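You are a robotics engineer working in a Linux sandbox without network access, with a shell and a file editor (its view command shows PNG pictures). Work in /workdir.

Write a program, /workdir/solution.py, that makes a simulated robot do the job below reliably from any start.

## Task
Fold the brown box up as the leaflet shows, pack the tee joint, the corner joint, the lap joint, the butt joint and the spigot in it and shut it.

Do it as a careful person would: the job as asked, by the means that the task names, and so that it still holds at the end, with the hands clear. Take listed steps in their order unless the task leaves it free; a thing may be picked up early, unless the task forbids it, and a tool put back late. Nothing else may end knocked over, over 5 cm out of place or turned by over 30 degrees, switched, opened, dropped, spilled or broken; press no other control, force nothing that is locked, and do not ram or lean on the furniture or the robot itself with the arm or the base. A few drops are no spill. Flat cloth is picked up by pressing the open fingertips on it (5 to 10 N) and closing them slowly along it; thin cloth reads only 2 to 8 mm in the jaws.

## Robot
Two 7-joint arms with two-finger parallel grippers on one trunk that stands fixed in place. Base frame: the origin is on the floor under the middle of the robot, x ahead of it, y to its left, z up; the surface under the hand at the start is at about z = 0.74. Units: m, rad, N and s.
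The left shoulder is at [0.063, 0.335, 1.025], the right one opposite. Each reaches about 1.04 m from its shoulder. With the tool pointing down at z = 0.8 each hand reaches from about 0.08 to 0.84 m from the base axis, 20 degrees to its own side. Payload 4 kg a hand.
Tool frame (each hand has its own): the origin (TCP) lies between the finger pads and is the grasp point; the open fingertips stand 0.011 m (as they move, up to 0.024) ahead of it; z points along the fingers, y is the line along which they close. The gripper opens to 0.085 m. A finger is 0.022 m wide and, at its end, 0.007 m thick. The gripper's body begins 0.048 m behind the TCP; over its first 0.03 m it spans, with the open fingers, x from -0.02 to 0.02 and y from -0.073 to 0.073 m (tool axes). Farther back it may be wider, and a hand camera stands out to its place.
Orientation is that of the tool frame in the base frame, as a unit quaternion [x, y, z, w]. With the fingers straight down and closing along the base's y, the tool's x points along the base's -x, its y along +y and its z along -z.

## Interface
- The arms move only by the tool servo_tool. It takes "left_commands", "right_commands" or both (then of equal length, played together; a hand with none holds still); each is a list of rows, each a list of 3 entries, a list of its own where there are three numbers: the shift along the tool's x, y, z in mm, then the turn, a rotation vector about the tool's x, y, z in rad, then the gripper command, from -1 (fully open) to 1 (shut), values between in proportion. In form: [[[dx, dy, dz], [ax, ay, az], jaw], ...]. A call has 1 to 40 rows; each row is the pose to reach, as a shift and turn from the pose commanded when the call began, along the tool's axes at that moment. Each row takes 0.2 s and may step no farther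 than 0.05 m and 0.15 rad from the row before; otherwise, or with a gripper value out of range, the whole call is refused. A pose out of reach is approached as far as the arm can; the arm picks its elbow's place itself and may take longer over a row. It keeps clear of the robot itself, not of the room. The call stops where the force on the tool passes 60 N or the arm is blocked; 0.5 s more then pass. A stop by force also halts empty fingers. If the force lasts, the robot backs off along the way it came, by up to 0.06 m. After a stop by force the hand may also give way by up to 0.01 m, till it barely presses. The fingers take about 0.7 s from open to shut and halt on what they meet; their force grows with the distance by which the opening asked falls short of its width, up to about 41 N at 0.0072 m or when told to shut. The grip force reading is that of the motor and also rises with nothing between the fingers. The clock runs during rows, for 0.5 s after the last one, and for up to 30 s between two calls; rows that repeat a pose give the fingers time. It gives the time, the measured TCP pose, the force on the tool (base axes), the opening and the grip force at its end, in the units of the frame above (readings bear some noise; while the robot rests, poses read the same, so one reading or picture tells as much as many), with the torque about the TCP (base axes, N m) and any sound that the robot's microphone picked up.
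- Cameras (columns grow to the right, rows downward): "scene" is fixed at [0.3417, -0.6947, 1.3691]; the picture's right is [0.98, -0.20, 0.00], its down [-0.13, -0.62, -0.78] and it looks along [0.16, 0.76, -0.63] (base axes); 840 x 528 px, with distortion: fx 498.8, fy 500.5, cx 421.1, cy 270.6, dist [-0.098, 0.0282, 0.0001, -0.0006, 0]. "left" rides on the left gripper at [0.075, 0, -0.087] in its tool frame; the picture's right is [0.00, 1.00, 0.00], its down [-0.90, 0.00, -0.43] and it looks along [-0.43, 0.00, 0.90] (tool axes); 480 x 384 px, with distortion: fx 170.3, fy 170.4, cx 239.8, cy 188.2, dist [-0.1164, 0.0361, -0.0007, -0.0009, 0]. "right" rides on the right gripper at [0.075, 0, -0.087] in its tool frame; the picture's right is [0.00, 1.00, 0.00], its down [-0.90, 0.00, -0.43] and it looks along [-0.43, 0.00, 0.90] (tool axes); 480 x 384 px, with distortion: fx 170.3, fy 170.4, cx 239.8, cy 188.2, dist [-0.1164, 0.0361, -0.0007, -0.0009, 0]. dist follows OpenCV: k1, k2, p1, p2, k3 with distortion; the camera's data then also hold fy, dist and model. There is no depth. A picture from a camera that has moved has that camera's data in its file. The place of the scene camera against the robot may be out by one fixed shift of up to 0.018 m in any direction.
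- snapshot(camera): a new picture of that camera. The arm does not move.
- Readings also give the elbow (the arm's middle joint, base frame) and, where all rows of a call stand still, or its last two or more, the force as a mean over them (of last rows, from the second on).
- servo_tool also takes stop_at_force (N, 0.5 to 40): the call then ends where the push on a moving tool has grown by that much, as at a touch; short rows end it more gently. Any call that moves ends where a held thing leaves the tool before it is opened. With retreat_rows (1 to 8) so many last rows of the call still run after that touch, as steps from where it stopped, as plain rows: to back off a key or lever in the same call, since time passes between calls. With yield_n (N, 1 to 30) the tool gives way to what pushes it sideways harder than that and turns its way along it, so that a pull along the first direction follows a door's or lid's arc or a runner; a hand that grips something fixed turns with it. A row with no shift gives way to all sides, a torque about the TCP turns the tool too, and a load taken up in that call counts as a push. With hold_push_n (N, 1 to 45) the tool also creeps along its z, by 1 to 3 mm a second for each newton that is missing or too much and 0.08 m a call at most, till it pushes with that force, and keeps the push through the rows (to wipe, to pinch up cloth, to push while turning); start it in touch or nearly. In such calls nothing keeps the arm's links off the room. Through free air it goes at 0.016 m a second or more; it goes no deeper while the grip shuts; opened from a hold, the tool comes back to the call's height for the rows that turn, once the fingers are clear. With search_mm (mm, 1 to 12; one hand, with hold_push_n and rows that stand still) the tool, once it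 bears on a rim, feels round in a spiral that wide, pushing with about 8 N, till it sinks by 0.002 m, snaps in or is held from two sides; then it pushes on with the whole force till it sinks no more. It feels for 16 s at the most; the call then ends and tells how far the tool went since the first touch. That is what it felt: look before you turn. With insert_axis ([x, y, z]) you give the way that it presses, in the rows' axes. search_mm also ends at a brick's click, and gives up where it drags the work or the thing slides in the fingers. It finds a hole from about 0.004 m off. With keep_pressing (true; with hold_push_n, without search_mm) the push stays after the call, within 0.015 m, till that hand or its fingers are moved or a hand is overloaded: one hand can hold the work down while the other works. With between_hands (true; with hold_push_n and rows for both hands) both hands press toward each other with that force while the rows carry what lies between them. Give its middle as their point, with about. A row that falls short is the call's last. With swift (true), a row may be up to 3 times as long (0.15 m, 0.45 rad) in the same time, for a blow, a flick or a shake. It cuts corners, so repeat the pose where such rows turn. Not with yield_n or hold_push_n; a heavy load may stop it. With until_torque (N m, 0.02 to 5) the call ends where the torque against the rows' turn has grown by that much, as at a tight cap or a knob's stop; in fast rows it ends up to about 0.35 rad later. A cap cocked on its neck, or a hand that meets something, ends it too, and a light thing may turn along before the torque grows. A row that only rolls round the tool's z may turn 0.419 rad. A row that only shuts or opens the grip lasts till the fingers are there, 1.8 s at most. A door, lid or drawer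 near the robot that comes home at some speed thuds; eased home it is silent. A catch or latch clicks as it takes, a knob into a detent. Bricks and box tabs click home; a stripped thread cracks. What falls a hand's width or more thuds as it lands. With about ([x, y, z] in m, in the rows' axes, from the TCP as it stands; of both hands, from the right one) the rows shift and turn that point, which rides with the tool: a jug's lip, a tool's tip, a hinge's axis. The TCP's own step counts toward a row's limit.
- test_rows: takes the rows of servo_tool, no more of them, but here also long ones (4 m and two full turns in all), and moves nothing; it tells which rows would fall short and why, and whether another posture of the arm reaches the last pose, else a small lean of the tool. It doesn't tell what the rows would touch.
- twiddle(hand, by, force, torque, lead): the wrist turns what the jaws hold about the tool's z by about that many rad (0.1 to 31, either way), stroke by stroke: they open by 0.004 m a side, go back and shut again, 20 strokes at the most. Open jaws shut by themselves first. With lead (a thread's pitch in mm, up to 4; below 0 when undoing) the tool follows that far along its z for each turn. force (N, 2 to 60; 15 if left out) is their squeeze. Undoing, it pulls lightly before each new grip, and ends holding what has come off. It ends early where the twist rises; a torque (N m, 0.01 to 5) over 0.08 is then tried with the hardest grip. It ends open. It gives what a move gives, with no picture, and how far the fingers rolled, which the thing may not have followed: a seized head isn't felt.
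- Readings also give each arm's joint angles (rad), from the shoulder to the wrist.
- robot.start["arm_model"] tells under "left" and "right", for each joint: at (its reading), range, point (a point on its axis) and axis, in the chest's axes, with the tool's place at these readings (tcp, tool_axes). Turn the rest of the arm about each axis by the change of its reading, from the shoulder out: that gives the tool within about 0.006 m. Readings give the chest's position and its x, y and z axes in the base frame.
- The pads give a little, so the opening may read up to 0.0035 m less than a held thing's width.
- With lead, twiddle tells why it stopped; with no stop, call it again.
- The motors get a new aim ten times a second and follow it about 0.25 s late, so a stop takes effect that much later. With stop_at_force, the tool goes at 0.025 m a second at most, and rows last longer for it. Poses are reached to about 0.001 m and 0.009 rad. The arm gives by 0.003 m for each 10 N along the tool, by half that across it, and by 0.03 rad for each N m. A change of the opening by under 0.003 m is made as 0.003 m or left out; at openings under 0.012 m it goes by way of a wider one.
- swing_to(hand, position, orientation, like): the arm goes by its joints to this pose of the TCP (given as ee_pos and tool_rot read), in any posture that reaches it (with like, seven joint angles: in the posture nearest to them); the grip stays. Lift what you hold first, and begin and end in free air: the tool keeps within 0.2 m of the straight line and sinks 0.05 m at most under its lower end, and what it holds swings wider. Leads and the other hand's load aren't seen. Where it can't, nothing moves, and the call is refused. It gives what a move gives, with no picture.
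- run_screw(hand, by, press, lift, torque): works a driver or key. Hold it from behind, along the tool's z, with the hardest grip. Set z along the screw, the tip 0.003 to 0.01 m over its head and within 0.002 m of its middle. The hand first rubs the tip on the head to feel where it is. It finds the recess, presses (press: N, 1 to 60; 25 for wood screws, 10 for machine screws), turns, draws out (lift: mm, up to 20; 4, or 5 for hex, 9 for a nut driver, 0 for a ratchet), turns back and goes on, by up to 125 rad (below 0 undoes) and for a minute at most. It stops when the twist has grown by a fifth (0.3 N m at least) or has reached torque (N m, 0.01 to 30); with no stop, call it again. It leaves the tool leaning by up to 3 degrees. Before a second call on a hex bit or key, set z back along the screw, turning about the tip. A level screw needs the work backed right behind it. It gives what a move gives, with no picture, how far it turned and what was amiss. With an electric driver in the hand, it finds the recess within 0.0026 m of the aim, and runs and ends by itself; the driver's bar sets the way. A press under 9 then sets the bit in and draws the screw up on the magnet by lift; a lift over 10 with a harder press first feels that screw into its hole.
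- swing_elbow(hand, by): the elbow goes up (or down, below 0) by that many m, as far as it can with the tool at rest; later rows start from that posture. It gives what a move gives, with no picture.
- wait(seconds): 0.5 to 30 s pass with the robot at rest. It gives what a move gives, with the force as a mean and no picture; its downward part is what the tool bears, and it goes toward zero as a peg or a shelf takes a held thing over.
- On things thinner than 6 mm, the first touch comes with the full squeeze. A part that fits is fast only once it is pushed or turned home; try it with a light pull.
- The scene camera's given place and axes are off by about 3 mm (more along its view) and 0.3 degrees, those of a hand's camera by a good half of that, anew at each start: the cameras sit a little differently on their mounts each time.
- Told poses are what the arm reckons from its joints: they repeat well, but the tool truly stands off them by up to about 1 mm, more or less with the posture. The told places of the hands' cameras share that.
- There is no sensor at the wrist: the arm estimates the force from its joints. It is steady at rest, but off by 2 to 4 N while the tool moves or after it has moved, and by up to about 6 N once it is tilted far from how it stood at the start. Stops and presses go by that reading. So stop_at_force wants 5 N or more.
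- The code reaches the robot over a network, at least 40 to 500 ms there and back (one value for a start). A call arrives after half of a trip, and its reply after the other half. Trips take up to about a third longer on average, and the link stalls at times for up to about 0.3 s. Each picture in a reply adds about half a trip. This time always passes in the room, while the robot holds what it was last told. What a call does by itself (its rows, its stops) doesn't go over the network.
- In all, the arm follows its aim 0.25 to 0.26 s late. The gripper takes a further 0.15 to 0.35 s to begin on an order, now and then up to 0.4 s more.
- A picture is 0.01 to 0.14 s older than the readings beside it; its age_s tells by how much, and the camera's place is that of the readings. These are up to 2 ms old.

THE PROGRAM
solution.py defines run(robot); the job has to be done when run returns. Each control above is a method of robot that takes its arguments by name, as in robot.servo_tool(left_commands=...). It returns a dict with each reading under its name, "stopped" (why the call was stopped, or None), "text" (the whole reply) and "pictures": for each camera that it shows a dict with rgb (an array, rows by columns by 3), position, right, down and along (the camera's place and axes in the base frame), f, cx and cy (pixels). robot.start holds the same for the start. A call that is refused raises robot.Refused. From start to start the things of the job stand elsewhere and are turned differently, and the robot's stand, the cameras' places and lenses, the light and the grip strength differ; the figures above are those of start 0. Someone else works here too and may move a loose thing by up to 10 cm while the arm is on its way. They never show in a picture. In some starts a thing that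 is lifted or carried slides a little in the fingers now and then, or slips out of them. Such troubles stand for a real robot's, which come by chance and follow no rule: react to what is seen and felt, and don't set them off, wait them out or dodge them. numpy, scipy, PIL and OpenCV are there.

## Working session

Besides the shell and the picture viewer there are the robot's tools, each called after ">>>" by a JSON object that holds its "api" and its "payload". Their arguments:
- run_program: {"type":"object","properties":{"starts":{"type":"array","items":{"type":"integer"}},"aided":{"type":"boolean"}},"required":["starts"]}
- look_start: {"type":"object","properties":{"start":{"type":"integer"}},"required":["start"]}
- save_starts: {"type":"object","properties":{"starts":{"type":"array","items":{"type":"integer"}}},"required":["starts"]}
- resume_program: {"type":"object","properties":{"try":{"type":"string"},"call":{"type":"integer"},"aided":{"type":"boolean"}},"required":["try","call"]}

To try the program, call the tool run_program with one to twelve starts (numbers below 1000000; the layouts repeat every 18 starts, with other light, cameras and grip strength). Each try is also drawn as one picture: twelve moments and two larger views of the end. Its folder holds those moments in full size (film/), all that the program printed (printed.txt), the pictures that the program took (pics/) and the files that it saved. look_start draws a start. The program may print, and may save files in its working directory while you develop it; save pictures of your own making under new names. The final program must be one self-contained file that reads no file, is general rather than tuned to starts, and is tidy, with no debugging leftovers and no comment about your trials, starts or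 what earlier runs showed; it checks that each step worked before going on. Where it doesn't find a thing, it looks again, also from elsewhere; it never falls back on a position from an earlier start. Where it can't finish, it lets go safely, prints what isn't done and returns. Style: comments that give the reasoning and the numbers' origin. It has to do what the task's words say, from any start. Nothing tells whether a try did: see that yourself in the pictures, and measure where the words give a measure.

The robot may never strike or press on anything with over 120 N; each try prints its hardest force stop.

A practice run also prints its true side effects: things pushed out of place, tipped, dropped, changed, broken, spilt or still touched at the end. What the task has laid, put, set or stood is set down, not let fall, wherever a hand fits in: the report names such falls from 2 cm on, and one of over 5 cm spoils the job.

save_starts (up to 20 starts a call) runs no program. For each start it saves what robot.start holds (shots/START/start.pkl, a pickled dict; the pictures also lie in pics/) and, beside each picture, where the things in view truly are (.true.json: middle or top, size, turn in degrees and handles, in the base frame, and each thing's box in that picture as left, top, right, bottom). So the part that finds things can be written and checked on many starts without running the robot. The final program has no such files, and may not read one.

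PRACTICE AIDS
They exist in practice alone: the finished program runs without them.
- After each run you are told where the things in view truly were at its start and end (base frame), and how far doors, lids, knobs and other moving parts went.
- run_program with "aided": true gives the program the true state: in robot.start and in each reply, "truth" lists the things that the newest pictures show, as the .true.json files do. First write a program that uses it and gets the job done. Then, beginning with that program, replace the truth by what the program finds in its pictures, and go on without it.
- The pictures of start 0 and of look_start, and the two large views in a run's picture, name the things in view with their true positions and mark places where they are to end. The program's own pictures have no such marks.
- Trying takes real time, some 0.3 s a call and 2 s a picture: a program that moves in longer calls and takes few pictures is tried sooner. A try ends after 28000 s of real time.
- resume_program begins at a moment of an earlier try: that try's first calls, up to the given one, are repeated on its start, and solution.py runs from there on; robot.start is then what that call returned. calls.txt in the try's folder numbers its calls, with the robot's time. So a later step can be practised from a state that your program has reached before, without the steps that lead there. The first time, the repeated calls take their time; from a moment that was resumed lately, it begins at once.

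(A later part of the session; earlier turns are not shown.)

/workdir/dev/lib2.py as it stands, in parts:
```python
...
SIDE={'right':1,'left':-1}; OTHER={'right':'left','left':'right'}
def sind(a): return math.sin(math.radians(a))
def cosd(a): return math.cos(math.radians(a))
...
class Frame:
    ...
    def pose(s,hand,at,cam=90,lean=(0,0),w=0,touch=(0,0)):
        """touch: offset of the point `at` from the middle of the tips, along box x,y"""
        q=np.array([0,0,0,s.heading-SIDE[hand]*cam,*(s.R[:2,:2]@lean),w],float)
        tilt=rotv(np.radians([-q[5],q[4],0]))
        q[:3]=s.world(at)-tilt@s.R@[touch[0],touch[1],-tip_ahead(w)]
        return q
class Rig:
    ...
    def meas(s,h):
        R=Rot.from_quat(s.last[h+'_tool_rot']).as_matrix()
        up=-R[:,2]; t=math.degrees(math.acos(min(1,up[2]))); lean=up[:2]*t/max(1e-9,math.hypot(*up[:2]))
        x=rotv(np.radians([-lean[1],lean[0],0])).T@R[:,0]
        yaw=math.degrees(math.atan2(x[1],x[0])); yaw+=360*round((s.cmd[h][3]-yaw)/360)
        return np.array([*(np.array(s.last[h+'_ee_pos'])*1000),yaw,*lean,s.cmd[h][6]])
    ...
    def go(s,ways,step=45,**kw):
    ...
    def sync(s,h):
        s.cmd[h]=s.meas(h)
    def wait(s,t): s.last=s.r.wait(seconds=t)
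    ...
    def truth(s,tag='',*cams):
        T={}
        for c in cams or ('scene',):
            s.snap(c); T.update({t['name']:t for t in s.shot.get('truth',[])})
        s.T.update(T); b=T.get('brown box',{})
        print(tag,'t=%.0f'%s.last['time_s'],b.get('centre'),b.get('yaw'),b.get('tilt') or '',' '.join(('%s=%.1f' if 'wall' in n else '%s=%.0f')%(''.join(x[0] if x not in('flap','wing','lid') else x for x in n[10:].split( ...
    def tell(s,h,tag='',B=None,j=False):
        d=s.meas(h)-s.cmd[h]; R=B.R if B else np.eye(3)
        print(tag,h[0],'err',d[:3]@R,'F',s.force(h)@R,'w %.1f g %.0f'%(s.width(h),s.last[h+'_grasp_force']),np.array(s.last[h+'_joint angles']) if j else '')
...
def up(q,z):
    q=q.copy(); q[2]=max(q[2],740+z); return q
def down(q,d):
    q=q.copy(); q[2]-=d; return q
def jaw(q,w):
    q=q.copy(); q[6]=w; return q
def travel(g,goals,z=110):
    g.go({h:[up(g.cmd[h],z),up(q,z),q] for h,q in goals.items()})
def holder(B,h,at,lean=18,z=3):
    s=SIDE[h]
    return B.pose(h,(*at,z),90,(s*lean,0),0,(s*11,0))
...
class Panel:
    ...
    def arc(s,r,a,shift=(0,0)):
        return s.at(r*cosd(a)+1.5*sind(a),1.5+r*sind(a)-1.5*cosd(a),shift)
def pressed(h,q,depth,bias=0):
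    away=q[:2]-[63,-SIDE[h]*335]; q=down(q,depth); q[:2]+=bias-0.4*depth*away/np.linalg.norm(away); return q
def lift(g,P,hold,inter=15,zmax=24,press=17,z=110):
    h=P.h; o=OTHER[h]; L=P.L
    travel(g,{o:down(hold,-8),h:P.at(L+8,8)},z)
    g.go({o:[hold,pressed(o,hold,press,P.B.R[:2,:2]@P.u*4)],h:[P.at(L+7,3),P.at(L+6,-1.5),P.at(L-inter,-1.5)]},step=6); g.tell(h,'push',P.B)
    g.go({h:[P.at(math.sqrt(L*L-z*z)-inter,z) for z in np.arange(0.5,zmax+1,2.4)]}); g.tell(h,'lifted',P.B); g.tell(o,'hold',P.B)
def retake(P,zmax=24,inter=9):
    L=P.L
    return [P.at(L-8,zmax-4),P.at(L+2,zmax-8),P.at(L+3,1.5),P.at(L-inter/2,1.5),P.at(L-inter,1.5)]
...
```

View /workdir/runs/038_start0/film.png

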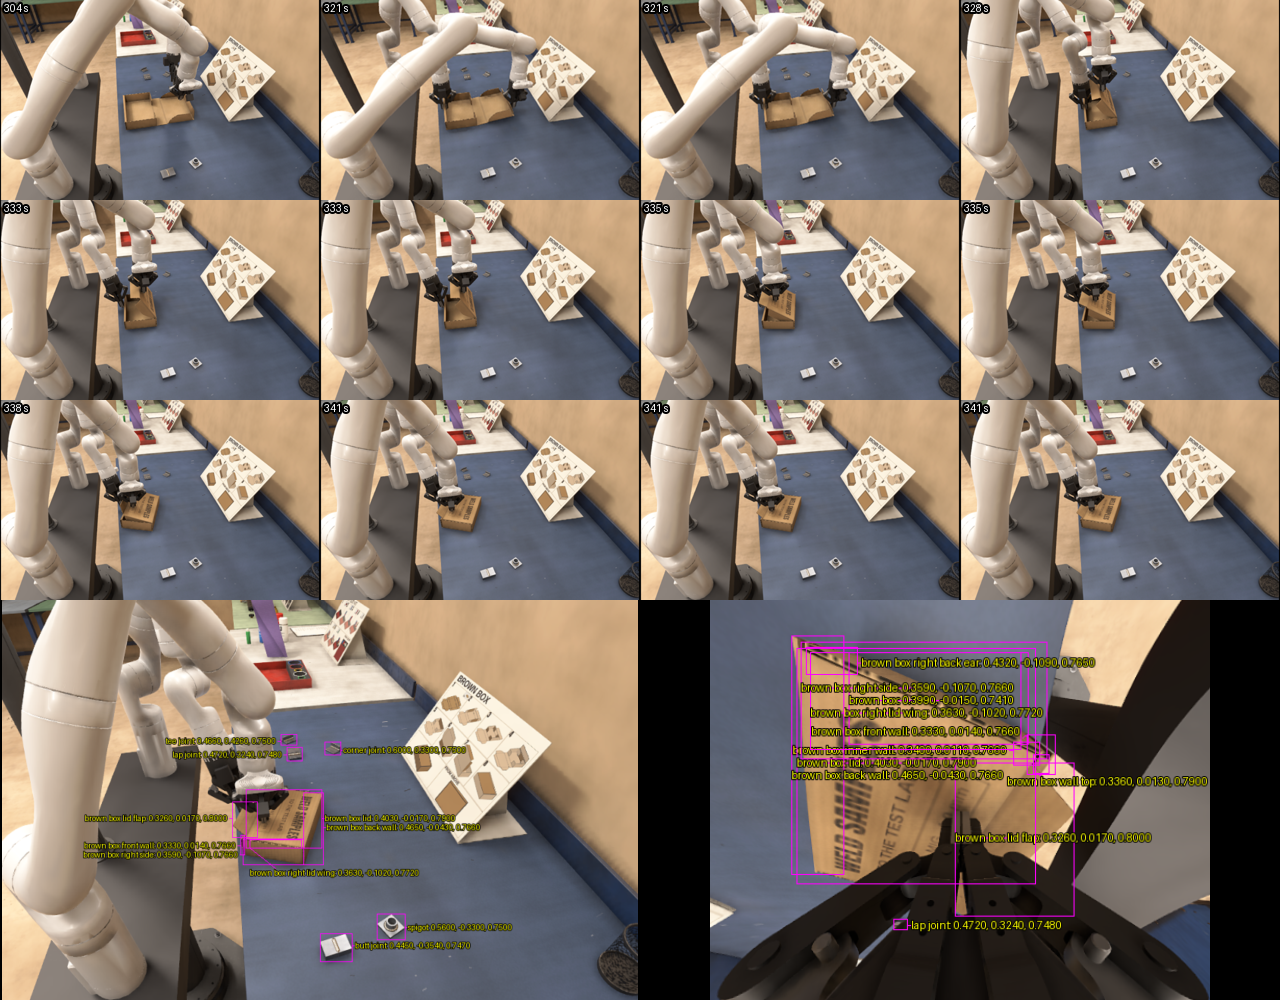

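```bash
cd /workdir; sed -n '101,141p' runs/034_start0/calls.txt | tr '\n' ';'; cut -c1-200 runs/034_start0/printed.txt
```

```text
101 214.5 s snapshot;102 215.7 s servo_tool;103 217.1 s servo_tool;104 218.5 s servo_tool;105 220.8 s servo_tool;106 222.8 s servo_tool;107 225.0 s servo_tool;108 225.2 s snapshot;109 228.2 s servo_tool;110 230.0 s servo_tool;111 232.7 s servo_tool;112 234.6 s servo_tool;113 234.8 s snapshot;114 239.2 s servo_tool;115 239.4 s snapshot;116 250.1 s wait;117 252.0 s servo_tool;118 252.2 s snapshot;119 255.8 s servo_tool;120 257.6 s servo_tool;121 260.3 s servo_tool;122 261.5 s servo_tool;123 261.7 s snapshot;124 266.2 s servo_tool;125 266.3 s snapshot;126 275.0 s wait;127 276.8 s servo_tool;128 277.0 s snapshot;129 280.8 s servo_tool;130 282.6 s servo_tool;131 285.3 s servo_tool;132 286.5 s servo_tool;133 286.7 s snapshot;134 291.2 s servo_tool;135 291.3 s snapshot;136 300.0 s wait;137 302.6 s servo_tool;138 302.7 s snapshot;139 304.0 s servo_tool;140 304.1 s snapshot;141 304.3 s snapshot;pinch l err [ 0.   0.4 -0.4] F [ 1.  -1.2  1.4] w 9.6 g 41 
slid t=225 [0.385, 0.0, 0.742] -90.0  wt=91.2 iw=87.9 fw=89.4 lfe=90 rs=92 ls=92 rbe=92 lbe=88
{'name': 'brown box', 'centre': [0.385, 0.0, 0.742], 'size': [0.203, 0.143, 0.003], 'yaw': -90.0, 'tilt': 0, 'foot_top_z': [0.74, 0.743]}
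push r err [ 0.9 11.9  6.1] F [-4.3 23.4  2.1] w 42.3 g 10 
lifted r err [0.8 6.5 6.6] F [-0.6 12.8  6.5] w 41.1 g 6 
hold l err [ 5.4  2.4 19.2] F [-2.1 -7.4 32.8] w 0.0 g 31 
gap t=235 [0.384, 0.0, 0.742] -90.0  lidflap=21 lbe=88 rbe=92 ls=92 rs=92
168 r err [0.5 5.2 8.9] F [-0.2  8.4  8.9] w 39.9 g 1 
top t=239 [0.384, 0.0, 0.742] -90.0  lidflap=143 lbe=88 rbe=92 ls=92 rs=92 iw=88.0
rest t=252 [0.384, 0.0, 0.742] -90.0  lidflap=86 lbe=88 rbe=92 ls=92 rs=92
push r err [12.   1.3  0.9] F [13.1 -0.2  4. ] w 41.7 g 7 
lifted r err [10.7  1.4  0. ] F [12.2  0.8  4.2] w 41.7 g 7 
hold l err [ 0.8  5.6 17.1] F [-3.  -0.9 27.3] w 0.0 g 31 
gap t=262 [0.384, 0.0, 0.742] -90.0  rlidwing=14 lidflap=86 lbe=88 rbe=92 rs=92 ls=92 iw=88.0
170 r err [0.6 0.1 2. ] F [0.  1.7 4. ] w 39.9 g 0 
top t=266 [0.384, 0.0, 0.742] -90.0  rlidwing=164 lidflap=86 lbe=88 rbe=92 ls=92 rs=92 iw=88.0 lfe=90
rest t=277 [0.384, 0.0, 0.742] -90.0  lidflap=86 rlidwing=98 lbe=88 rbe=92 ls=92 rs=92 iw=88.0 lfe=90
push l err [-9.7  0.8  1.5] F [-15.2  -4.1   8. ] w 42.0 g 8 
lifted l err [-9.7  0.7 -1.5] F [-13.7  -0.7   2.7] w 41.7 g 7 
hold r err [ 1.1  5.7 16.3] F [ 3.9 -0.9 24.7] w 0.0 g 31 
gap t=286 [0.384, 0.0, 0.742] -90.0  llidwing=11 rlidwing=98 lidflap=86 rbe=92 lbe=88 ls=92 rs=92 iw=88.1
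170 l err [ 1.4 -0.2  1. ] F [-1.8 -2.7  3.8] w 39.9 g 0 
top t=291 [0.384, 0.0, 0.742] -90.0  llidwing=168 rlidwing=98 lidflap=86 lbe=88 rbe=92 ls=92 rs=92 iw=88.1 wt=91.1
rest t=303 [0.384, 0.0, 0.742] -90.0  rlidwing=98 llidwing=100 lidflap=86 rbe=92 lbe=88 ls=92 rs=92 iw=88.1
end t=304 [0.384, 0.0, 0.742] -90.0  llidwing=100 rlidwing=98 lidflap=86 rbe=92 lbe=88 ls=92 rs=92 wt=91.1
```

```bash
cd /workdir/dev; cat > e17.py <<'EOF'
def crease(g,P,hold,top,dwell,inter=14,zmax=22,press=18):
    h=P.h; r=P.L-8
    lift(g,P,hold,inter=inter,zmax=zmax,press=press,z=70)
    if np.linalg.norm((g.meas(h)-g.cmd[h])[:2])<4: print('slipped'); return
    R=retake(P,zmax,8)
    g.go({h:R+[P.arc(r,a) for a in range(7,50,7)]+[P.arc(r,a) for a in range(60,top,13)]+[P.arc(r,top)]}); g.tell(h,top,P.B)
    g.wait(dwell)
    g.go({h:[P.arc(r+1,a) for a in range(top-20,79,-20)]+[P.arc(r+3,65),P.arc(65,65)]})
    g.truth('rest',h)
    return True
def lid_pt(bw,ld,r,off=0):
    y=71.7+48*cosd(bw)+r*cosd(bw+ld)+off*sind(bw+ld); z=1.5+48*sind(bw)+r*sind(bw+ld)-off*cosd(bw+ld)
    return y,z
def run(robot):
    g=Rig(robot); B=Frame(384.3,0,0)
    h='right'; o='left'
    P=Panel(B,h,(25,252.7),(0,1),39,90)
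    g.cmd[h]=P.arc(31,168); g.cmd[o]=pressed(o,holder(B,o,(-30,195),22),20,P.B.R[:2,:2]@P.u*4)
    g.go({h:[down(P.arc(31,168,(0,-3)),8)]},step=4); g.tell(h,'over',B); g.truth('over',h)
    g.wait(10)
    g.go({h:[P.arc(32,a) for a in range(150,79,-20)]+[P.arc(34,65),P.arc(65,65)]}); g.truth('rest',h)
    for h in SIDE:
        s=SIDE[h]
        if not crease(g,Panel(B,h,(s*97,200),(s,0),41,0),holder(B,OTHER[h],(-s*45,200)),160,8): return
    h='right'; o='left'
    G=lambda z,w: B.pose(o,(-20,-68.4,z),90,w=w)
    def F(a,lean,w,d=20):
        y,z=lid_pt(a,0,133); y-=d*sind(lean); z+=d*cosd(lean)
        q=B.pose(h,(0,y,z),90,(0,-lean),max(w,3)); q[6]=w; return q
    travel(g,{o:G(25,30),h:F(0,10,36)},75)
    g.go({o:[jaw(G(25,10),0)]*5,h:[F(0,10,0)]*5}); g.tell(h,'pinch',B); g.tell(o,'pinch',B)
    g.go({h:[F(a,10+a*0.4,0) for a in range(3,52,3)]}); g.tell(h,'raised',B,True)
    g.go({h:[F(30,22,0)]+[F(30,22,40)]*3+[F(30,22,40,60)]},step=20)
    def C(a,d=3,below=15):
        y,z=lid_pt(a,0,134.5,1.5); return B.pose(h,(0,y-d,z-below),90,touch=(0,-4.5))
    def Q(bw,ld,r=112,x=0): return B.pose(h,(x,*lid_pt(bw,ld,r,1.5)),90,touch=(0,-4.5))
    travel(g,{h:C(11,-12)},150)
    g.go({h:[C(11,0),C(12,4)]+[C(a) for a in range(15,91,5)]},step=20); g.tell(h,'up',B); g.truth('up','scene',h)
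    g.go({h:[Q(91,a) for a in range(0,26,5)]}); g.tell(h,'25',B); g.truth('25','scene')
    g.go({o:[jaw(G(25,10),20)]*3+[G(58,20),B.pose(o,(-100,-100,65),90),B.pose(o,(-190,-90,80),90)]},step=25); g.truth('free','scene')
    g.go({h:[Q(90,a) for a in range(30,71,4)]}); g.tell(h,'70',B); g.truth('70','scene',o)
    g.go({h:[Q(90,a) for a in range(72,93,2)]}); g.tell(h,'92',B); g.truth('92','scene',o)
    g.go({h:[up(g.cmd[h],150)]},step=10); g.truth('off','scene',o,h)
    g.wait(10); g.truth('later','scene',o,h)
EOF
cat lib2.py e17.py > ../solution.py
```

```text
(no output)
```

>>> {"api": "resume_program", "payload": {"try": "034_start0", "call": 115, "aided": true}}

```text
start 0: the program ran to its end; ended at 344 s after 45 calls; force stops 2, the hardest at 70 N; side effects: sample box lid is still touched; picture: runs/039_start0/film.png
truly, at the start (base frame, m): brown box middle [0.466, 0.001, 0.741], turned -76.0 degrees; tee joint middle [0.466, 0.426, 0.75], turned 27.0 degrees; brown box inside top [0.468, 0.001, 0.743], turned -76.0 degrees; corner joint middle [0.557, 0.215, 0.75], turned -56.0 degrees; lap joint middle [0.472, 0.324, 0.748], turned 4.0 degrees; butt joint middle [0.445, -0.354, 0.747], turned -83.0 degrees; spigot middle [0.453, -0.209, 0.75], turned -157.0 degrees; brown box right side middle [0.497, -0.121, 0.741], turned to 0.0 degrees (shut 90.0, open 0.0); brown box right back ear middle [0.589, -0.097, 0.741], turned to 0.0 degrees (shut 90.0, open 0.0); brown box right front ear middle [0.402, -0.145, 0.741], turned to -0.0 degrees (shut 90.0, open 0.0); brown box back wall middle [0.559, 0.024, 0.741], turned to -0.0 degrees (shut 90.0, open 0.0); brown box right lid wing middle [0.678, -0.064, 0.741], turned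 to 0.0 degrees (shut 90.0, open 0.0); brown box front wall middle [0.373, -0.023, 0.741], turned to -0.0 degrees (shut 90.0, open 0.0); brown box wall top middle [0.347, -0.029, 0.741], turned to -0.0 degrees (shut 90.0, open 0.0); brown box lid middle [0.647, 0.046, 0.741], turned to -0.0 degrees (shut 90.0, open 0.0); brown box inner wall middle [0.321, -0.036, 0.741], turned to -0.0 degrees (shut 90.0, open 0.0)
truly, at the end (base frame, m): brown box middle [0.367, 0.001, 0.741], turned -91.0 degrees; brown box inside top [0.369, 0.001, 0.743], turned -91.0 degrees; corner joint middle [0.6, 0.33, 0.75], turned -56.0 degrees; lap joint middle [0.472, 0.324, 0.748], turned 4.0 degrees; butt joint middle [0.445, -0.354, 0.747], turned -83.0 degrees; spigot middle [0.56, -0.33, 0.75], turned -157.0 degrees; brown box lid flap middle [0.365, 0.001, 0.885], turned to 82.7 degrees (shut 90.0, open 0.0); brown box lid middle [0.421, 0.0, 0.839], turned to 60.2 degrees (shut 90.0, open 0.0); brown box right lid wing middle [0.402, -0.096, 0.832], turned to 92.5 degrees (shut 90.0, open 0.0); brown box left lid wing middle [0.406, 0.096, 0.832], turned to 94.0 degrees (shut 90.0, open 0.0); brown box left side middle [0.369, 0.102, 0.766], turned to 91.6 degrees (shut 90.0, open 0.0); brown box wall top middle [0.298, 0.003, 0.79], turned to 88.8 degrees (shut 90.0, open 0.0); brown box back wall middle [0.449, 0.0, 0.763], turned to 64.9 degrees (shut 90.0, open 0.0); brown box right back ear middle [0.432, -0.074, 0.765], turned to 93.2 degrees (shut 90.0, open 0.0); brown box left back ear middle [0.436, 0.074, 0.765], turned to 90.4 degrees (shut 90.0, open 0.0); brown box inner wall middle [0.302, 0.003, 0.766], turned to 90.3 degrees (shut 90.0, open 0.0)
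truly, parts that move: brown box right side turns from 90 (shut) to 0 (open) degrees: 0 at the start, 0 to 91.6 on the way, 91.5 at the end; brown box right back ear turns from 90 (shut) to 0 (open) degrees: 0 at the start, 0 to 93.8 on the way, 93.2 at the end; brown box right front ear turns from 90 (shut) to 0 (open) degrees: -0 at the start, -0 to -0 on the way, -0 at the end; brown box back wall turns from 90 (shut) to 0 (open) degrees: -0 at the start, -0.2 to 65.1 on the way, 64.9 at the end; brown box right lid wing turns from 90 (shut) to 0 (open) degrees: 0 at the start, 0 to 156.5 on the way, 92.5 at the end; brown box front wall turns from 90 (shut) to 0 (open) degrees: -0 at the start, -0 to 90.4 on the way, 90 at the end; brown box wall top turns from 90 (shut) to 0 (open) degrees: -0 at the start, -0 to 93.4 on the way, 88.8 at the end; brown box lid turns from 90 (shut) to 0 (open) degrees: -0 at the start, -2 to 60.2 on the way, 60.2 at the end
over r err [ 0.8  7.  10.9] F [-0.7 10.9 10.5] w 39.9 g 1 
over t=241 [0.384, 0.0, 0.742] -90.0  lidflap=157 lbe=88 rbe=92 ls=92 rs=92 iw=88.0
rest t=253 [0.384, 0.0, 0.742] -90.0  lidflap=95 lbe=88 rbe=92 ls=92 rs=92
push r err [12.1  2.   0.7] F [14.9  0.2  4.6] w 41.7 g 8 
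lifted r err [10.7  1.9  0.4] F [12.1  2.   2.6] w 41.7 g 6 
hold l err [ 0.7  6.4 17.2] F [-4.3 -0.9 26.8] w 0.0 g 31 
160 r err [1.1 0.7 1.1] F [1.  0.1 5. ] w 39.9 g 1 
rest t=277 [0.384, 0.0, 0.742] -90.0  lidflap=95 rlidwing=93 lbe=88 rbe=92 ls=92 rs=92 iw=88.0
push l err [-9.5  1.8  1.4] F [-15.9  -3.5   8.3] w 42.0 g 8 
lifted l err [-9.7  1.4 -0.9] F [-14.   -1.1   2.7] w 41.7 g 7 
hold r err [ 1.3  6.4 16.3] F [ 2.9 -0.3 25.3] w 0.0 g 31 
160 l err [0.7 0.5 0.2] F [-1.3 -3.1  3.3] w 40.5 g 1 
rest t=302 [0.384, 0.0, 0.742] -90.0  rlidwing=93 lidflap=95 llidwing=94 rbe=92 lbe=88 ls=92 rs=92
pinch r err [0.6 0.5 0. ] F [-0.5  1.4 -0.2] w 3.3 g 36 
pinch l err [ 0.9  0.6 -0.9] F [ 0.8 -1.1  1.8] w 9.6 g 41 
raised r err [0.3 0.7 0.2] F [-1.8  2.5  0.9] w 3.3 g 36 [ 1.2  0.6  0.6  1.7  0.   0.5 -2.3]
up r err [0.3 0.6 0.2] F [1.3 1.6 0.7] w 0.0 g 33 
up t=321 [0.385, 0.001, 0.742] -90.0  wt=90.5 iw=90.1 fw=90.0 lidflap=95 lid=42 ls=92 rlidwing=93 llidwing=94 rs=92
EXTRA {'right hand out of reach, approached as far as the arm can': 'row 6 (row 6: the arm would meet the other arm; short by 0.004 m and 0.0 rad)'}
25 r err [0. 0. 0.] F [-0.8  2.6  1.6] w 0.0 g 32 
25 t=323 [0.384, 0.001, 0.742] -90.0  wt=90.5 iw=90.2 fw=90.0 lidflap=95 lid=58 ls=92 rlidwing=93 llidwing=94 rs=92
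free t=327 [0.382, 0.001, 0.741] -91.0  lidflap=78 lid=58 rlidwing=93 llidwing=94 ls=92 bw=63.1 wt=88.8 rbe=92 lbe=89
STOP stopped in row 9 (right hand): the force on the tool passed its limit at 68 N (t
70 r err [0. 0. 0.] F [0.3 3.2 0.9] w 0.0 g 33 
70 t=329 [0.368, 0.001, 0.741] -91.0  lidflap=78 lid=58 rlidwing=93 llidwing=94 ls=92 wt=88.8 bw=65.1 rbe=92 lbe=89
STOP stopped in row 3 (right hand): the force on the tool passed its limit at 70 N (t
92 r err [0. 0. 0.] F [-0.1  2.9  5.1] w 0.0 g 0 
92 t=331 [0.367, 0.001, 0.741] -91.0  lidflap=83 lid=60 rlidwing=92 llidwing=94 ls=92 wt=88.8 bw=64.9 rbe=93 lbe=90
off t=332 [0.367, 0.001, 0.741] -91.0  lidflap=83 lid=60 rlidwing=92 llidwing=94 ls=92 wt=88.8 bw=64.9 rbe=93 lbe=90 iw=90.3
later t=343 [0.367, 0.001, 0.741] -91.0  lidflap=83 lid=60 rlidwing=92 llidwing=94 ls=92 wt=88.8 bw=64.9 rbe=93 lbe=90 iw=90.3
```

```bash
cd /workdir; sed -n '115,160p' runs/039_start0/calls.txt | tr '\n' ';'; cd dev; cat > e18.py <<'EOF'
def lid_pt(bw,ld,r,off=0):
    y=71.7+48*cosd(bw)+r*cosd(bw+ld)+off*sind(bw+ld); z=1.5+48*sind(bw)+r*sind(bw+ld)-off*cosd(bw+ld)
    return np.array([y,z])
def run(robot):
    g=Rig(robot); B=Frame(384.3,0,0)
    h='right'; o='left'
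    G=lambda d,w: B.pose(o,(-60-d*sind(40),-68.4,33+d*cosd(40)),90,(-40,0),w=w)
    def F(a,lean,w,d=20):
        y,z=lid_pt(a,0,135 if a else 133); y-=d*sind(lean); z+=d*cosd(lean)
        q=B.pose(h,(0,y,z),90,(0,-lean),max(w,3)); q[6]=w; return q
    g.go({o:[up(g.cmd[o],100),G(60,26),G(0,26)],h:[up(g.cmd[h],100),up(F(0,10,36),100),F(0,10,36)]})
    g.go({o:[jaw(G(0,10),0)]*5,h:[F(0,10,0)]*5}); g.tell(h,'pinch',B); g.tell(o,'pinch',B,True)
    g.go({h:[F(a,10+a*0.4,0) for a in range(3,52,3)]}); g.tell(h,'raised',B,True); g.truth('raised','scene')
    g.go({h:[F(30,22,0)]+[F(30,22,40)]*3+[F(30,22,40,60)]},step=20)
    def C(a,lean,s,d=0):
        y,z=lid_pt(a,0,134.5,1.5)-s*np.array([sind(lean),cosd(lean)]); return B.pose(h,(0,y-d,z),0,(0,lean),touch=(0,-11))
    def Q(bw,ld,r=112,lean=0): return B.pose(h,(0,*lid_pt(bw,ld,r,1.5)),0,(0,lean),touch=(0,-11))
    travel(g,{h:C(11,0,18,-15)},150); g.truth('rest',h,'scene')
    g.go({h:[C(11,0,18,0)]+[C(a,np.clip((a-25)*0.7,0,25),18+max(0,a-50)*2) for a in range(15,66,5)]},step=20); g.tell(h,'65',B); g.truth('65','scene',h)
    g.go({h:[Q(a,0,85-(a-65)*1.6,25) for a in range(68,93,3)]}); g.tell(h,'up',B,True); g.truth('up','scene',h)
    g.wait(10)
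    g.go({h:[Q(a,0,85-(a-65)*1.6,25) for a in range(86,64,-7)]+[C(55,20,28),C(45,14,18),C(40,10,18,-10)]}); g.truth('rest','scene',h)
    g.go({h:[C(a,np.clip((a-25)*0.7,0,25),18+max(0,a-50)*1) for a in range(45,66,5)]+[Q(a,0,100,25) for a in range(70,91,5)]+[Q(91,a,100+a/3,25-a/2) for a in range(5,41,5)]}); g.tell(h,'40',B); g.truth('40','scene',h)
    g.go({o:[jaw(G(0,10),20)]*3+[G(80,20)]},step=25); g.truth('free','scene')
    g.go({h:[Q(90,a,113,5) for a in range(44,71,4)]}); g.tell(h,'70',B); g.truth('70','scene',o)
    g.go({h:[Q(90,a,113,5) for a in range(72,93,2)]}); g.tell(h,'92',B); g.truth('92','scene',o)
    g.go({h:[up(g.cmd[h],150)]},step=10); g.truth('off','scene',o,h)
    g.wait(10); g.truth('later','scene',o,h)
EOF
cat lib2.py e18.py > ../solution.py
```

```text
115 239.4 s snapshot;116 240.7 s servo_tool;117 240.8 s snapshot;118 251.5 s wait;119 253.4 s servo_tool;120 253.6 s snapshot;121 257.2 s servo_tool;122 259.0 s servo_tool;123 261.7 s servo_tool;124 266.5 s servo_tool;125 275.1 s wait;126 277.0 s servo_tool;127 277.1 s snapshot;128 280.9 s servo_tool;129 282.8 s servo_tool;130 285.4 s servo_tool;131 290.2 s servo_tool;132 298.9 s wait;133 301.5 s servo_tool;134 301.6 s snapshot;135 305.9 s servo_tool;136 307.6 s servo_tool;137 311.6 s servo_tool;138 314.0 s servo_tool;139 316.4 s servo_tool;140 320.7 s servo_tool;141 320.8 s snapshot;142 321.0 s snapshot;143 322.9 s servo_tool;144 323.1 s snapshot;145 326.8 s servo_tool;146 326.9 s snapshot;147 329.2 s servo_tool;148 329.3 s snapshot;149 329.5 s snapshot;150 330.8 s servo_tool;151 330.9 s snapshot;152 331.1 s snapshot;153 332.0 s servo_tool;154 332.1 s snapshot;155 332.3 s snapshot;156 332.5 s snapshot;157 343.2 s wait;158 343.3 s snapshot;159 343.5 s snapshot;160 343.7 s snapshot;
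```

```bash
cd /workdir/dev; python3 - <<'EOF'
s=open('e18.py').read()
s=s.replace("    g.go({o:[up(g.cmd[o],100),G(60,26)","    g.go({k:[up(g.cmd[k],100)] for k in SIDE}); g.sync(h); g.sync(o)\n    g.go({o:[up(g.cmd[o],100),G(60,26)")
open('e18.py','w').write(s)
EOF
cat lib2.py e18.py > ../solution.py
```

```text
(no output)
```

>>> {"api": "resume_program", "payload": {"try": "039_start0", "call": 134, "aided": true}}

```text
start 0: the program ran to its end; ended at 368 s after 38 calls; force stops 0; side effects: sample box flap is still touched; picture: runs/040_start0/film.png
truly, at the start (base frame, m): brown box middle [0.466, 0.001, 0.741], turned -76.0 degrees; tee joint middle [0.466, 0.426, 0.75], turned 27.0 degrees; brown box inside top [0.468, 0.001, 0.743], turned -76.0 degrees; corner joint middle [0.557, 0.215, 0.75], turned -56.0 degrees; lap joint middle [0.472, 0.324, 0.748], turned 4.0 degrees; butt joint middle [0.445, -0.354, 0.747], turned -83.0 degrees; spigot middle [0.453, -0.209, 0.75], turned -157.0 degrees; brown box right side middle [0.497, -0.121, 0.741], turned to 0.0 degrees (shut 90.0, open 0.0); brown box right back ear middle [0.589, -0.097, 0.741], turned to 0.0 degrees (shut 90.0, open 0.0); brown box right front ear middle [0.402, -0.145, 0.741], turned to -0.0 degrees (shut 90.0, open 0.0); brown box back wall middle [0.559, 0.024, 0.741], turned to -0.0 degrees (shut 90.0, open 0.0); brown box right lid wing middle [0.678, -0.064, 0.741], turned to 0.0 degrees (shut 90.0, open 0.0); brown box front wall middle [0.373, -0.023, 0.741], turned to -0.0 degrees (shut 90.0, open 0.0); brown box wall top middle [0.347, -0.029, 0.741], turned to -0.0 degrees (shut 90.0, open 0.0); brown box lid middle [0.647, 0.046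, 0.741], turned to -0.0 degrees (shut 90.0, open 0.0); brown box inner wall middle [0.321, -0.036, 0.741], turned to -0.0 degrees (shut 90.0, open 0.0)
truly, at the end (base frame, m): brown box middle [0.379, -0.001, 0.741], turned -91.0 degrees; tee joint middle [0.466, 0.426, 0.75], turned 27.0 degrees; brown box inside top [0.38, -0.001, 0.743], turned -91.0 degrees; corner joint middle [0.6, 0.33, 0.75], turned -56.0 degrees; lap joint middle [0.472, 0.324, 0.748], turned 4.0 degrees; butt joint middle [0.445, -0.354, 0.747], turned -83.0 degrees; spigot middle [0.56, -0.33, 0.75], turned -157.0 degrees; brown box lid flap middle [0.329, 0.0, 0.867], turned to 33.8 degrees (shut 90.0, open 0.0); brown box lid middle [0.403, -0.001, 0.828], turned to 62.3 degrees (shut 90.0, open 0.0); brown box left lid wing middle [0.392, 0.095, 0.815], turned to 93.6 degrees (shut 90.0, open 0.0); brown box wall top middle [0.31, 0.0, 0.79], turned to 87.7 degrees (shut 90.0, open 0.0); brown box left side middle [0.38, 0.1, 0.766], turned to 91.5 degrees (shut 90.0, open 0.0); brown box right lid wing middle [0.388, -0.097, 0.815], turned to 92.5 degrees (shut 90.0, open 0.0); brown box inner wall middle [0.314, 0.0, 0.766], turned to 91.4 degrees (shut 90.0, open 0.0); brown box front wall middle [0.307, 0.0, 0.766], turned to 89.4 degrees (shut 90.0, open 0.0); brown box back wall middle [0.454, -0.002, 0.765], turned to 81.9 degrees (shut 90.0, open 0.0)
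truly, parts that move: brown box right side turns from 90 (shut) to 0 (open) degrees: 0 at the start, 0 to 91.5 on the way, 91.5 at the end; brown box right back ear turns from 90 (shut) to 0 (open) degrees: 0 at the start, 0 to 91.8 on the way, 91.7 at the end; brown box right front ear turns from 90 (shut) to 0 (open) degrees: -0 at the start, -0 to -0 on the way, -0 at the end; brown box back wall turns from 90 (shut) to 0 (open) degrees: -0 at the start, -0.1 to 90.6 on the way, 81.9 at the end; brown box right lid wing turns from 90 (shut) to 0 (open) degrees: 0 at the start, 0 to 156.5 on the way, 92.5 at the end; brown box front wall turns from 90 (shut) to 0 (open) degrees: -0 at the start, -0 to 90.5 on the way, 89.4 at the end; brown box wall top turns from 90 (shut) to 0 (open) degrees: -0 at the start, -0 to 91.1 on the way, 87.7 at the end; brown box lid turns from 90 (shut) to 0 (open) degrees: -0 at the start, -0.9 to 90.3 on the way, 62.3 at the end
pinch r err [-0.1 -0.1 -0.2] F [ 0.5  0.9 -0.1] w 2.7 g 36 
pinch l err [-0.3 -0.5  0.1] F [ 1.  -1.3  0.6] w 9.6 g 41 [-0.5  1.1 -1.1  2.5 -0.8 -0.3 -0.9]
raised r err [0.2 0.6 0.4] F [ 0.8  2.3 -1.3] w 3.3 g 36 [ 1.2  0.6  0.6  1.7  0.1  0.5 -2.3]
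raised t=313 [0.384, 0.001, 0.744] -90.0 2 lidflap=68 wt=90.7 ls=92 iw=89.9 fw=90.5 lid=11 llidwing=94 rlidwing=93 lbe=88
rest t=320 [0.384, 0.001, 0.742] -90.0  lidflap=82 wt=89.9 ls=92 iw=90.7 fw=89.5 rlidwing=93 llidwing=94 lbe=88
65 r err [ 0.1 -1.2  0.2] F [-0.8  3.   0.3] w 0.0 g 30 
65 t=324 [0.384, 0.001, 0.742] -90.0 1 lidflap=87 lid=10 wt=89.7 ls=92 iw=90.9 fw=90.1 llidwing=94 rlidwing=93 bw=58.4
up r err [-0.5  0.1  1.3] F [-0.7  3.6  0.7] w 0.0 g 30 [ 0.5  1.  -0.2  1.  -0.1  1.5 -0.6]
up t=326 [0.384, 0.001, 0.742] -90.0  lid=6 wt=89.6 ls=92 iw=90.9 fw=89.7 lidflap=87 bw=88.3 llidwing=94 rlidwing=93
rest t=340 [0.384, 0.001, 0.742] -90.0  lidflap=87 wt=89.6 ls=92 iw=91.0 fw=89.5 rlidwing=93 llidwing=94 lbe=89
40 r err [-0.4  0.8  2. ] F [-0.6  4.6  0.5] w 0.0 g 32 
40 t=344 [0.384, 0.0, 0.743] -90.0 1 lidflap=87 lid=39 wt=89.6 ls=92 iw=91.0 fw=90.4 llidwing=94 rlidwing=93 lbe=90 bw=90.6
free t=347 [0.381, 0.0, 0.742] -91.0  lidflap=87 lid=38 llidwing=94 ls=92 rlidwing=93 wt=88.0 bw=90.5 iw=91.2 fw=89.4 lbe=90
70 r err [-0.8 -0.1  0.4] F [-2.2  1.9  1.6] w 0.0 g 31 
70 t=350 [0.381, 0.0, 0.741] -91.0  lid=66 lidflap=87 wt=88.0 llidwing=94 iw=91.2 fw=89.4 ls=92 rlidwing=93 bw=90.5 rs=92 lfe=90
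92 r err [ 0.1 -0.1  6.7] F [ 2.2 -1.4 14.4] w 0.0 g 31 
92 t=354 [0.379, -0.001, 0.741] -91.0  lid=90 wt=87.7 lidflap=3 fw=89.4 lfe=90 llidwing=94 bw=88.3 rlidwing=93 ls=92 rs=92
off t=356 [0.379, -0.001, 0.741] -91.0  lidflap=34 lid=62 llidwing=94 wt=87.7 ls=92 rlidwing=93 iw=91.4 fw=89.4 bw=81.9 rs=92
later t=368 [0.379, -0.001, 0.741] -91.0  lidflap=34 lid=62 llidwing=94 wt=87.7 ls=92 rlidwing=92 iw=91.4 fw=89.4 bw=81.9
```

```bash
cd /workdir/dev; python3 - <<'EOF'
a=open('e17.py').read(); b=open('e18.py').read()
head=a[:a.index("    h='right'; o='left'\n    G=lambda")]
head=head.replace("g.go({h:[down(P.arc(31,168,(0,-3)),8)]},step=4); g.tell(h,'over',B); g.truth('over',h)\n    g.wait(10)",
"g.go({h:[down(P.arc(31,168,(0,-3)),8),down(P.arc(31,168,(0,-5)),18)]},step=4); g.tell(h,'over',B); g.truth('over',h)\n    g.wait(20)")
head=head.replace("def lid_pt(bw,ld,r,off=0):","def lid_pt0(bw,ld,r,off=0):")
tail=b[b.index("    h='right'; o='left'\n    G=lambda"):]
i=tail.index("    g.go({k:[up"); j=tail.index("    def C(a")
tail=tail[:i]+tail[j:]
tail=tail.replace("""    travel(g,{h:C(11,0,18,-15)},150); g.truth('rest',h,'scene')
    g.go({h:[C(11,0,18,0)]+[C(a,np.clip((a-25)*0.7,0,25),18+max(0,a-50)*2) for a in range(15,66,5)]},step=20)""",
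"""    g.go({o:[up(g.cmd[o],100),G(60,26),G(0,26)],h:[up(g.cmd[h],100),up(C(0,0,0,-12),100),C(0,0,-8,-12)]})
    g.go({o:[jaw(G(0,10),0)]*5,h:[C(0,0,0,-8),C(0,0,0,0),C(0,0,0,5),C(0,0,0,5)]},step=5); g.tell(h,'push',B)
    g.go({h:[C(a,0,0,5) for a in range(1,16)]}); g.tell(h,'15',B); g.truth('15',h,'scene')
    g.go({h:[C(a,np.clip((a-25)*0.7,0,25),max(0,a-35)*1.6,max(0,5-(a-15)/5)) for a in range(20,66,5)]},step=20)""")
open('e19.py','w').write(b[:b.index('def run')]+head+tail)
EOF
cat lib2.py e19.py > ../solution.py; sed -n '18,60p' e19.py
```

```text
    g=Rig(robot); B=Frame(384.3,0,0)
    h='right'; o='left'
    P=Panel(B,h,(25,252.7),(0,1),39,90)
    g.cmd[h]=P.arc(31,168); g.cmd[o]=pressed(o,holder(B,o,(-30,195),22),20,P.B.R[:2,:2]@P.u*4)
    g.go({h:[down(P.arc(31,168,(0,-3)),8),down(P.arc(31,168,(0,-5)),18)]},step=4); g.tell(h,'over',B); g.truth('over',h)
    g.wait(20)
    g.go({h:[P.arc(32,a) for a in range(150,79,-20)]+[P.arc(34,65),P.arc(65,65)]}); g.truth('rest',h)
    for h in SIDE:
        s=SIDE[h]
        if not crease(g,Panel(B,h,(s*97,200),(s,0),41,0),holder(B,OTHER[h],(-s*45,200)),160,8): return
    h='right'; o='left'
    G=lambda d,w: B.pose(o,(-60-d*sind(40),-68.4,33+d*cosd(40)),90,(-40,0),w=w)
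    def F(a,lean,w,d=20):
        y,z=lid_pt(a,0,135 if a else 133); y-=d*sind(lean); z+=d*cosd(lean)
        q=B.pose(h,(0,y,z),90,(0,-lean),max(w,3)); q[6]=w; return q
    def C(a,lean,s,d=0):
        y,z=lid_pt(a,0,134.5,1.5)-s*np.array([sind(lean),cosd(lean)]); return B.pose(h,(0,y-d,z),0,(0,lean),touch=(0,-11))
    def Q(bw,ld,r=112,lean=0): return B.pose(h,(0,*lid_pt(bw,ld,r,1.5)),0,(0,lean),touch=(0,-11))
    g.go({o:[up(g.cmd[o],100),G(60,26),G(0,26)],h:[up(g.cmd[h],100),up(C(0,0,0,-12),100),C(0,0,-8,-12)]})
    g.go({o:[jaw(G(0,10),0)]*5,h:[C(0,0,0,-8),C(0,0,0,0),C(0,0,0,5),C(0,0,0,5)]},step=5); g.tell(h,'push',B)
    g.go({h:[C(a,0,0,5) for a in range(1,16)]}); g.tell(h,'15',B); g.truth('15',h,'scene')
    g.go({h:[C(a,np.clip((a-25)*0.7,0,25),max(0,a-35)*1.6,max(0,5-(a-15)/5)) for a in range(20,66,5)]},step=20); g.tell(h,'65',B); g.truth('65','scene',h)
    g.go({h:[Q(a,0,85-(a-65)*1.6,25) for a in range(68,93,3)]}); g.tell(h,'up',B,True); g.truth('up','scene',h)
    g.wait(10)
    g.go({h:[Q(a,0,85-(a-65)*1.6,25) for a in range(86,64,-7)]+[C(55,20,28),C(45,14,18),C(40,10,18,-10)]}); g.truth('rest','scene',h)
    g.go({h:[C(a,np.clip((a-25)*0.7,0,25),18+max(0,a-50)*1) for a in range(45,66,5)]+[Q(a,0,100,25) for a in range(70,91,5)]+[Q(91,a,100+a/3,25-a/2) for a in range(5,41,5)]}); g.tell(h,'40',B); g.truth('40','scene',h)
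    g.go({o:[jaw(G(0,10),20)]*3+[G(80,20)]},step=25); g.truth('free','scene')
    g.go({h:[Q(90,a,113,5) for a in range(44,71,4)]}); g.tell(h,'70',B); g.truth('70','scene',o)
    g.go({h:[Q(90,a,113,5) for a in range(72,93,2)]}); g.tell(h,'92',B); g.truth('92','scene',o)
    g.go({h:[up(g.cmd[h],150)]},step=10); g.truth('off','scene',o,h)
    g.wait(10); g.truth('later','scene',o,h)
```

>>> {"api": "resume_program", "payload": {"try": "034_start0", "call": 115, "aided": true}}

```text
start 0: the program ran to its end; ended at 372 s after 53 calls; force stops 0; side effects: none; picture: runs/041_start0/film.png
truly, at the start (base frame, m): brown box middle [0.466, 0.001, 0.741], turned -76.0 degrees; tee joint middle [0.466, 0.426, 0.75], turned 27.0 degrees; brown box inside top [0.468, 0.001, 0.743], turned -76.0 degrees; corner joint middle [0.557, 0.215, 0.75], turned -56.0 degrees; lap joint middle [0.472, 0.324, 0.748], turned 4.0 degrees; butt joint middle [0.445, -0.354, 0.747], turned -83.0 degrees; spigot middle [0.453, -0.209, 0.75], turned -157.0 degrees; brown box right side middle [0.497, -0.121, 0.741], turned to 0.0 degrees (shut 90.0, open 0.0); brown box right back ear middle [0.589, -0.097, 0.741], turned to 0.0 degrees (shut 90.0, open 0.0); brown box right front ear middle [0.402, -0.145, 0.741], turned to -0.0 degrees (shut 90.0, open 0.0); brown box back wall middle [0.559, 0.024, 0.741], turned to -0.0 degrees (shut 90.0, open 0.0); brown box right lid wing middle [0.678, -0.064, 0.741], turned to 0.0 degrees (shut 90.0, open 0.0); brown box front wall middle [0.373, -0.023, 0.741], turned to -0.0 degrees (shut 90.0, open 0.0); brown box wall top middle [0.347, -0.029, 0.741], turned to -0.0 degrees (shut 90.0, open 0.0); brown box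 lid middle [0.647, 0.046, 0.741], turned to -0.0 degrees (shut 90.0, open 0.0); brown box inner wall middle [0.321, -0.036, 0.741], turned to -0.0 degrees (shut 90.0, open 0.0)
truly, at the end (base frame, m): brown box middle [0.385, 0.001, 0.741], turned -90.0 degrees; tee joint middle [0.466, 0.426, 0.75], turned 27.0 degrees; brown box inside top [0.387, 0.001, 0.743], turned -90.0 degrees; corner joint middle [0.6, 0.33, 0.75], turned -56.0 degrees; lap joint middle [0.472, 0.324, 0.748], turned 4.0 degrees; butt joint middle [0.445, -0.354, 0.747], turned -83.0 degrees; spigot middle [0.56, -0.33, 0.75], turned -157.0 degrees; brown box wall top middle [0.316, 0.001, 0.79], turned to 88.4 degrees (shut 90.0, open 0.0); brown box left side middle [0.386, 0.101, 0.766], turned to 91.5 degrees (shut 90.0, open 0.0); brown box inner wall middle [0.32, 0.001, 0.766], turned to 90.8 degrees (shut 90.0, open 0.0); brown box front wall middle [0.313, 0.001, 0.766], turned to 89.4 degrees (shut 90.0, open 0.0); brown box right side middle [0.384, -0.1, 0.766], turned to 91.5 degrees (shut 90.0, open 0.0); brown box left back ear middle [0.454, 0.074, 0.765], turned to 89.0 degrees (shut 90.0, open 0.0); brown box right back ear middle [0.451, -0.074, 0.765], turned to 92.2 degrees (shut 90.0, open 0.0); brown box back wall middle [0.48, 0.0, 0.744], turned to 6.5 degrees (shut 90.0, open 0.0); brown box lid flap middle [0.551, -0.001, 0.868], turned to 103.5 degrees (shut 90.0, open 0.0)
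truly, parts that move: brown box right side turns from 90 (shut) to 0 (open) degrees: 0 at the start, 0 to 91.5 on the way, 91.5 at the end; brown box right back ear turns from 90 (shut) to 0 (open) degrees: 0 at the start, 0 to 92.2 on the way, 92.2 at the end; brown box right front ear turns from 90 (shut) to 0 (open) degrees: -0 at the start, -0 to -0 on the way, -0 at the end; brown box back wall turns from 90 (shut) to 0 (open) degrees: -0 at the start, -0.1 to 23.5 on the way, 6.5 at the end; brown box right lid wing turns from 90 (shut) to 0 (open) degrees: 0 at the start, 0 to 156.4 on the way, 92.9 at the end; brown box front wall turns from 90 (shut) to 0 (open) degrees: -0 at the start, -0 to 90.5 on the way, 89.4 at the end; brown box wall top turns from 90 (shut) to 0 (open) degrees: -0 at the start, -0 to 91 on the way, 88.4 at the end; brown box lid turns from 90 (shut) to 0 (open) degrees: -0 at the start, -0 to 98.2 on the way, 53.8 at the end
over r err [ 0.4  9.6 12.7] F [-0.3 13.5 11.7] w 40.8 g 2 
over t=241 [0.384, 0.0, 0.742] -90.0  lidflap=172 lbe=88 rbe=92 ls=92 rs=92
rest t=264 [0.384, 0.0, 0.742] -90.0  lidflap=104 lbe=88 rbe=92 ls=92 rs=92
push r err [12.   1.8  0.9] F [13.9 -0.8  4. ] w 41.7 g 7 
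lifted r err [11.2  1.9 -0.3] F [12.7 -0.3  4.2] w 41.7 g 7 
hold l err [ 0.9  6.5 17.1] F [-3.6 -3.1 26.8] w 0.0 g 31 
160 r err [1.2 0.9 1.1] F [1.1 2.3 3.1] w 39.9 g 1 
rest t=288 [0.384, 0.0, 0.742] -90.0  lidflap=104 rlidwing=93 lbe=88 rbe=92 ls=92 rs=92
push l err [-9.6  1.4  1.5] F [-14.9  -2.9   6.6] w 42.0 g 8 
lifted l err [-9.7  1.6 -1.3] F [-14.   -1.5   1.9] w 41.7 g 8 
hold r err [ 0.8  6.8 16.5] F [ 4.3  0.1 24.5] w 0.0 g 30 
160 l err [0.9 0.5 0.5] F [-1.9 -3.4  4.2] w 39.9 g 1 
rest t=312 [0.384, 0.0, 0.742] -90.0  rlidwing=93 lidflap=104 llidwing=94 rbe=92 lbe=88 ls=92 rs=92
push r err [1.2 2.5 0.9] F [0.9 5.6 0.7] w 0.0 g 31 
15 r err [ 1.   1.9 -0.2] F [-1.3  4.1 -0.2] w 0.0 g 31 
15 t=322 [0.383, 0.001, 0.742] -90.0  lidflap=104 wt=90.7 ls=92 iw=89.9 fw=90.0 lid=8 llidwing=94 rlidwing=93 lbe=88
65 r err [0.2 2.2 9.6] F [ 1.4  4.4 14.7] w 0.0 g 32 
65 t=326 [0.382, 0.0, 0.742] -91.0  lidflap=104 wt=90.5 ls=92 iw=90.1 fw=90.0 lid=84 llidwing=94 rlidwing=93 lbe=88
up r err [ 2.  11.7 10.5] F [ 0.  17.7 16.2] w 0.0 g 31 [ 0.4  1.  -0.3  1.  -0.   1.5 -0.6]
up t=328 [0.378, 0.0, 0.741] -91.0  lid=89 lidflap=104 wt=90.2 ls=92 iw=90.3 fw=90.5 llidwing=94 rlidwing=93 bw=20.0
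rest t=342 [0.385, 0.0, 0.742] -91.0  lidflap=104 wt=89.9 ls=92 iw=90.7 fw=89.6 lid=54 lbe=89 llidwing=94 rlidwing=93
40 r err [ 0.3  0.2 -1.8] F [-0.5  0.2  0.4] w 0.0 g 33 
40 t=348 [0.385, 0.0, 0.742] -91.0  wt=89.9 ls=92 iw=90.7 fw=89.5 lbe=89 lidflap=104 rbe=92 rs=92 lid=54
free t=351 [0.385, 0.001, 0.741] -90.0  ls=92 wt=88.4 iw=90.8 fw=89.4 lidflap=104 rbe=92 lbe=89 rs=92 lid=54
70 r err [-0.2  0.7 -0.4] F [-0.3  0.8  0.8] w 0.0 g 33 
70 t=354 [0.385, 0.001, 0.741] -90.0  wt=88.4 iw=90.8 fw=89.4 ls=92 rs=92 rbe=92 lbe=89 bw=6.5 lid=54 lidflap=104
92 r err [ 0.5  1.1 -0. ] F [-0.4  0.2  0.9] w 0.0 g 33 
92 t=357 [0.385, 0.001, 0.741] -90.0  wt=88.4 iw=90.8 fw=89.4 rs=92 ls=92 rbe=92 lbe=89 bw=6.5 lid=54
off t=360 [0.385, 0.001, 0.741] -90.0  wt=88.4 ls=92 iw=90.8 fw=89.4 rs=92 lbe=89 rbe=92 bw=6.5 lidflap=104
later t=372 [0.385, 0.001, 0.741] -90.0  wt=88.4 ls=92 iw=90.8 fw=89.4 rs=92 lbe=89 rbe=92 bw=6.5 lidflap=104
```

```bash
cd /workdir; sed -n '128,138p' runs/041_start0/calls.txt | tr '\n' ';'; cd dev; cat > e20.py <<'EOF'
def lid_pt(bw,ld,r,off=0):
    y=71.7+48*cosd(bw)+r*cosd(bw+ld)+off*sind(bw+ld); z=1.5+48*sind(bw)+r*sind(bw+ld)-off*cosd(bw+ld)
    return np.array([y,z])
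def run(robot):
    g=Rig(robot); B=Frame(384.3,0,0)
    h='right'; o='left'
    g.go({k:[up(g.cmd[k],100)] for k in SIDE}); g.sync(h); g.sync(o)
    G=lambda d,w: B.pose(o,(-50-d*sind(35),-68.4,30+d*cosd(35)),90,(-35,0),w=w)
    def W(a,w=0,d=-17):
        lean=20-a*60/90
        y,z=lid_pt(a,0,63.5 if a else 62,-25)+d*np.array([sind(lean),cosd(lean)])
        return jaw(B.pose(h,(96,y,z),-180,(0,lean),max(w,3)),w)
    def C(a,lean,s,d=0):
        y,z=lid_pt(a,0,134.5,1.5)-s*np.array([sind(lean),cosd(lean)]); return B.pose(h,(0,y-d,z),0,(0,lean),touch=(0,-11))
    def Q(bw,ld,r=112,lean=0): return B.pose(h,(0,*lid_pt(bw,ld,r,1.5)),0,(0,lean),touch=(0,-11))
    g.go({o:[G(70,26),G(0,26)],h:[W(0,30,60),W(0,30)]})
    g.go({o:[jaw(G(0,10),0)]*5+[jaw(down(G(0,10),3),0)],h:[W(0)]*5}); g.tell(h,'pinch',B,True); g.tell(o,'pinch',B,True)
    g.go({h:[W(a) for a in range(3,46,3)]}); g.tell(h,'45',B,True); g.truth('45','scene',o)
    g.go({h:[W(a) for a in range(48,93,3)]+[W(92)]}); g.tell(h,'92',B,True); g.truth('92','scene',o)
    g.wait(10)
    g.go({h:[W(a) for a in range(87,54,-4)]+[W(55,30)]*3+[W(55,30,70)]},step=25); g.truth('rest','scene',o,h)
    g.go({h:[B.pose(h,(150,120,220),-180),B.pose(h,(100,230,200),0),C(45,14,-20,-10),C(45,14,18,-10)]})
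    g.go({h:[C(a,np.clip((a-25)*0.7,0,25),30) for a in range(48,66,5)]+[Q(a,0,104,25) for a in range(70,91,5)]+[Q(91,a,104+a/4,25-a/2) for a in range(5,41,5)]}); g.tell(h,'40',B); g.truth('40','scene',h)
    g.go({o:[jaw(G(0,10),20)]*3+[G(80,20)]},step=25); g.truth('free','scene')
    g.go({h:[Q(90,a,114,5) for a in range(44,71,4)]}); g.tell(h,'70',B); g.truth('70','scene',o)
    g.go({h:[Q(90,a,114,5) for a in range(72,93,2)]}); g.tell(h,'92',B); g.truth('92','scene',o)
    g.go({h:[up(g.cmd[h],150)]},step=10); g.truth('off','scene',o,h)
    g.wait(10); g.truth('later','scene',o,h)
EOF
cat lib2.py e20.py > ../solution.py
```

```text
128 291.6 s servo_tool;129 293.4 s servo_tool;130 296.1 s servo_tool;131 300.9 s servo_tool;132 309.5 s wait;133 312.1 s servo_tool;134 312.2 s snapshot;135 316.9 s servo_tool;136 318.8 s servo_tool;137 322.4 s servo_tool;138 322.5 s snapshot;
```

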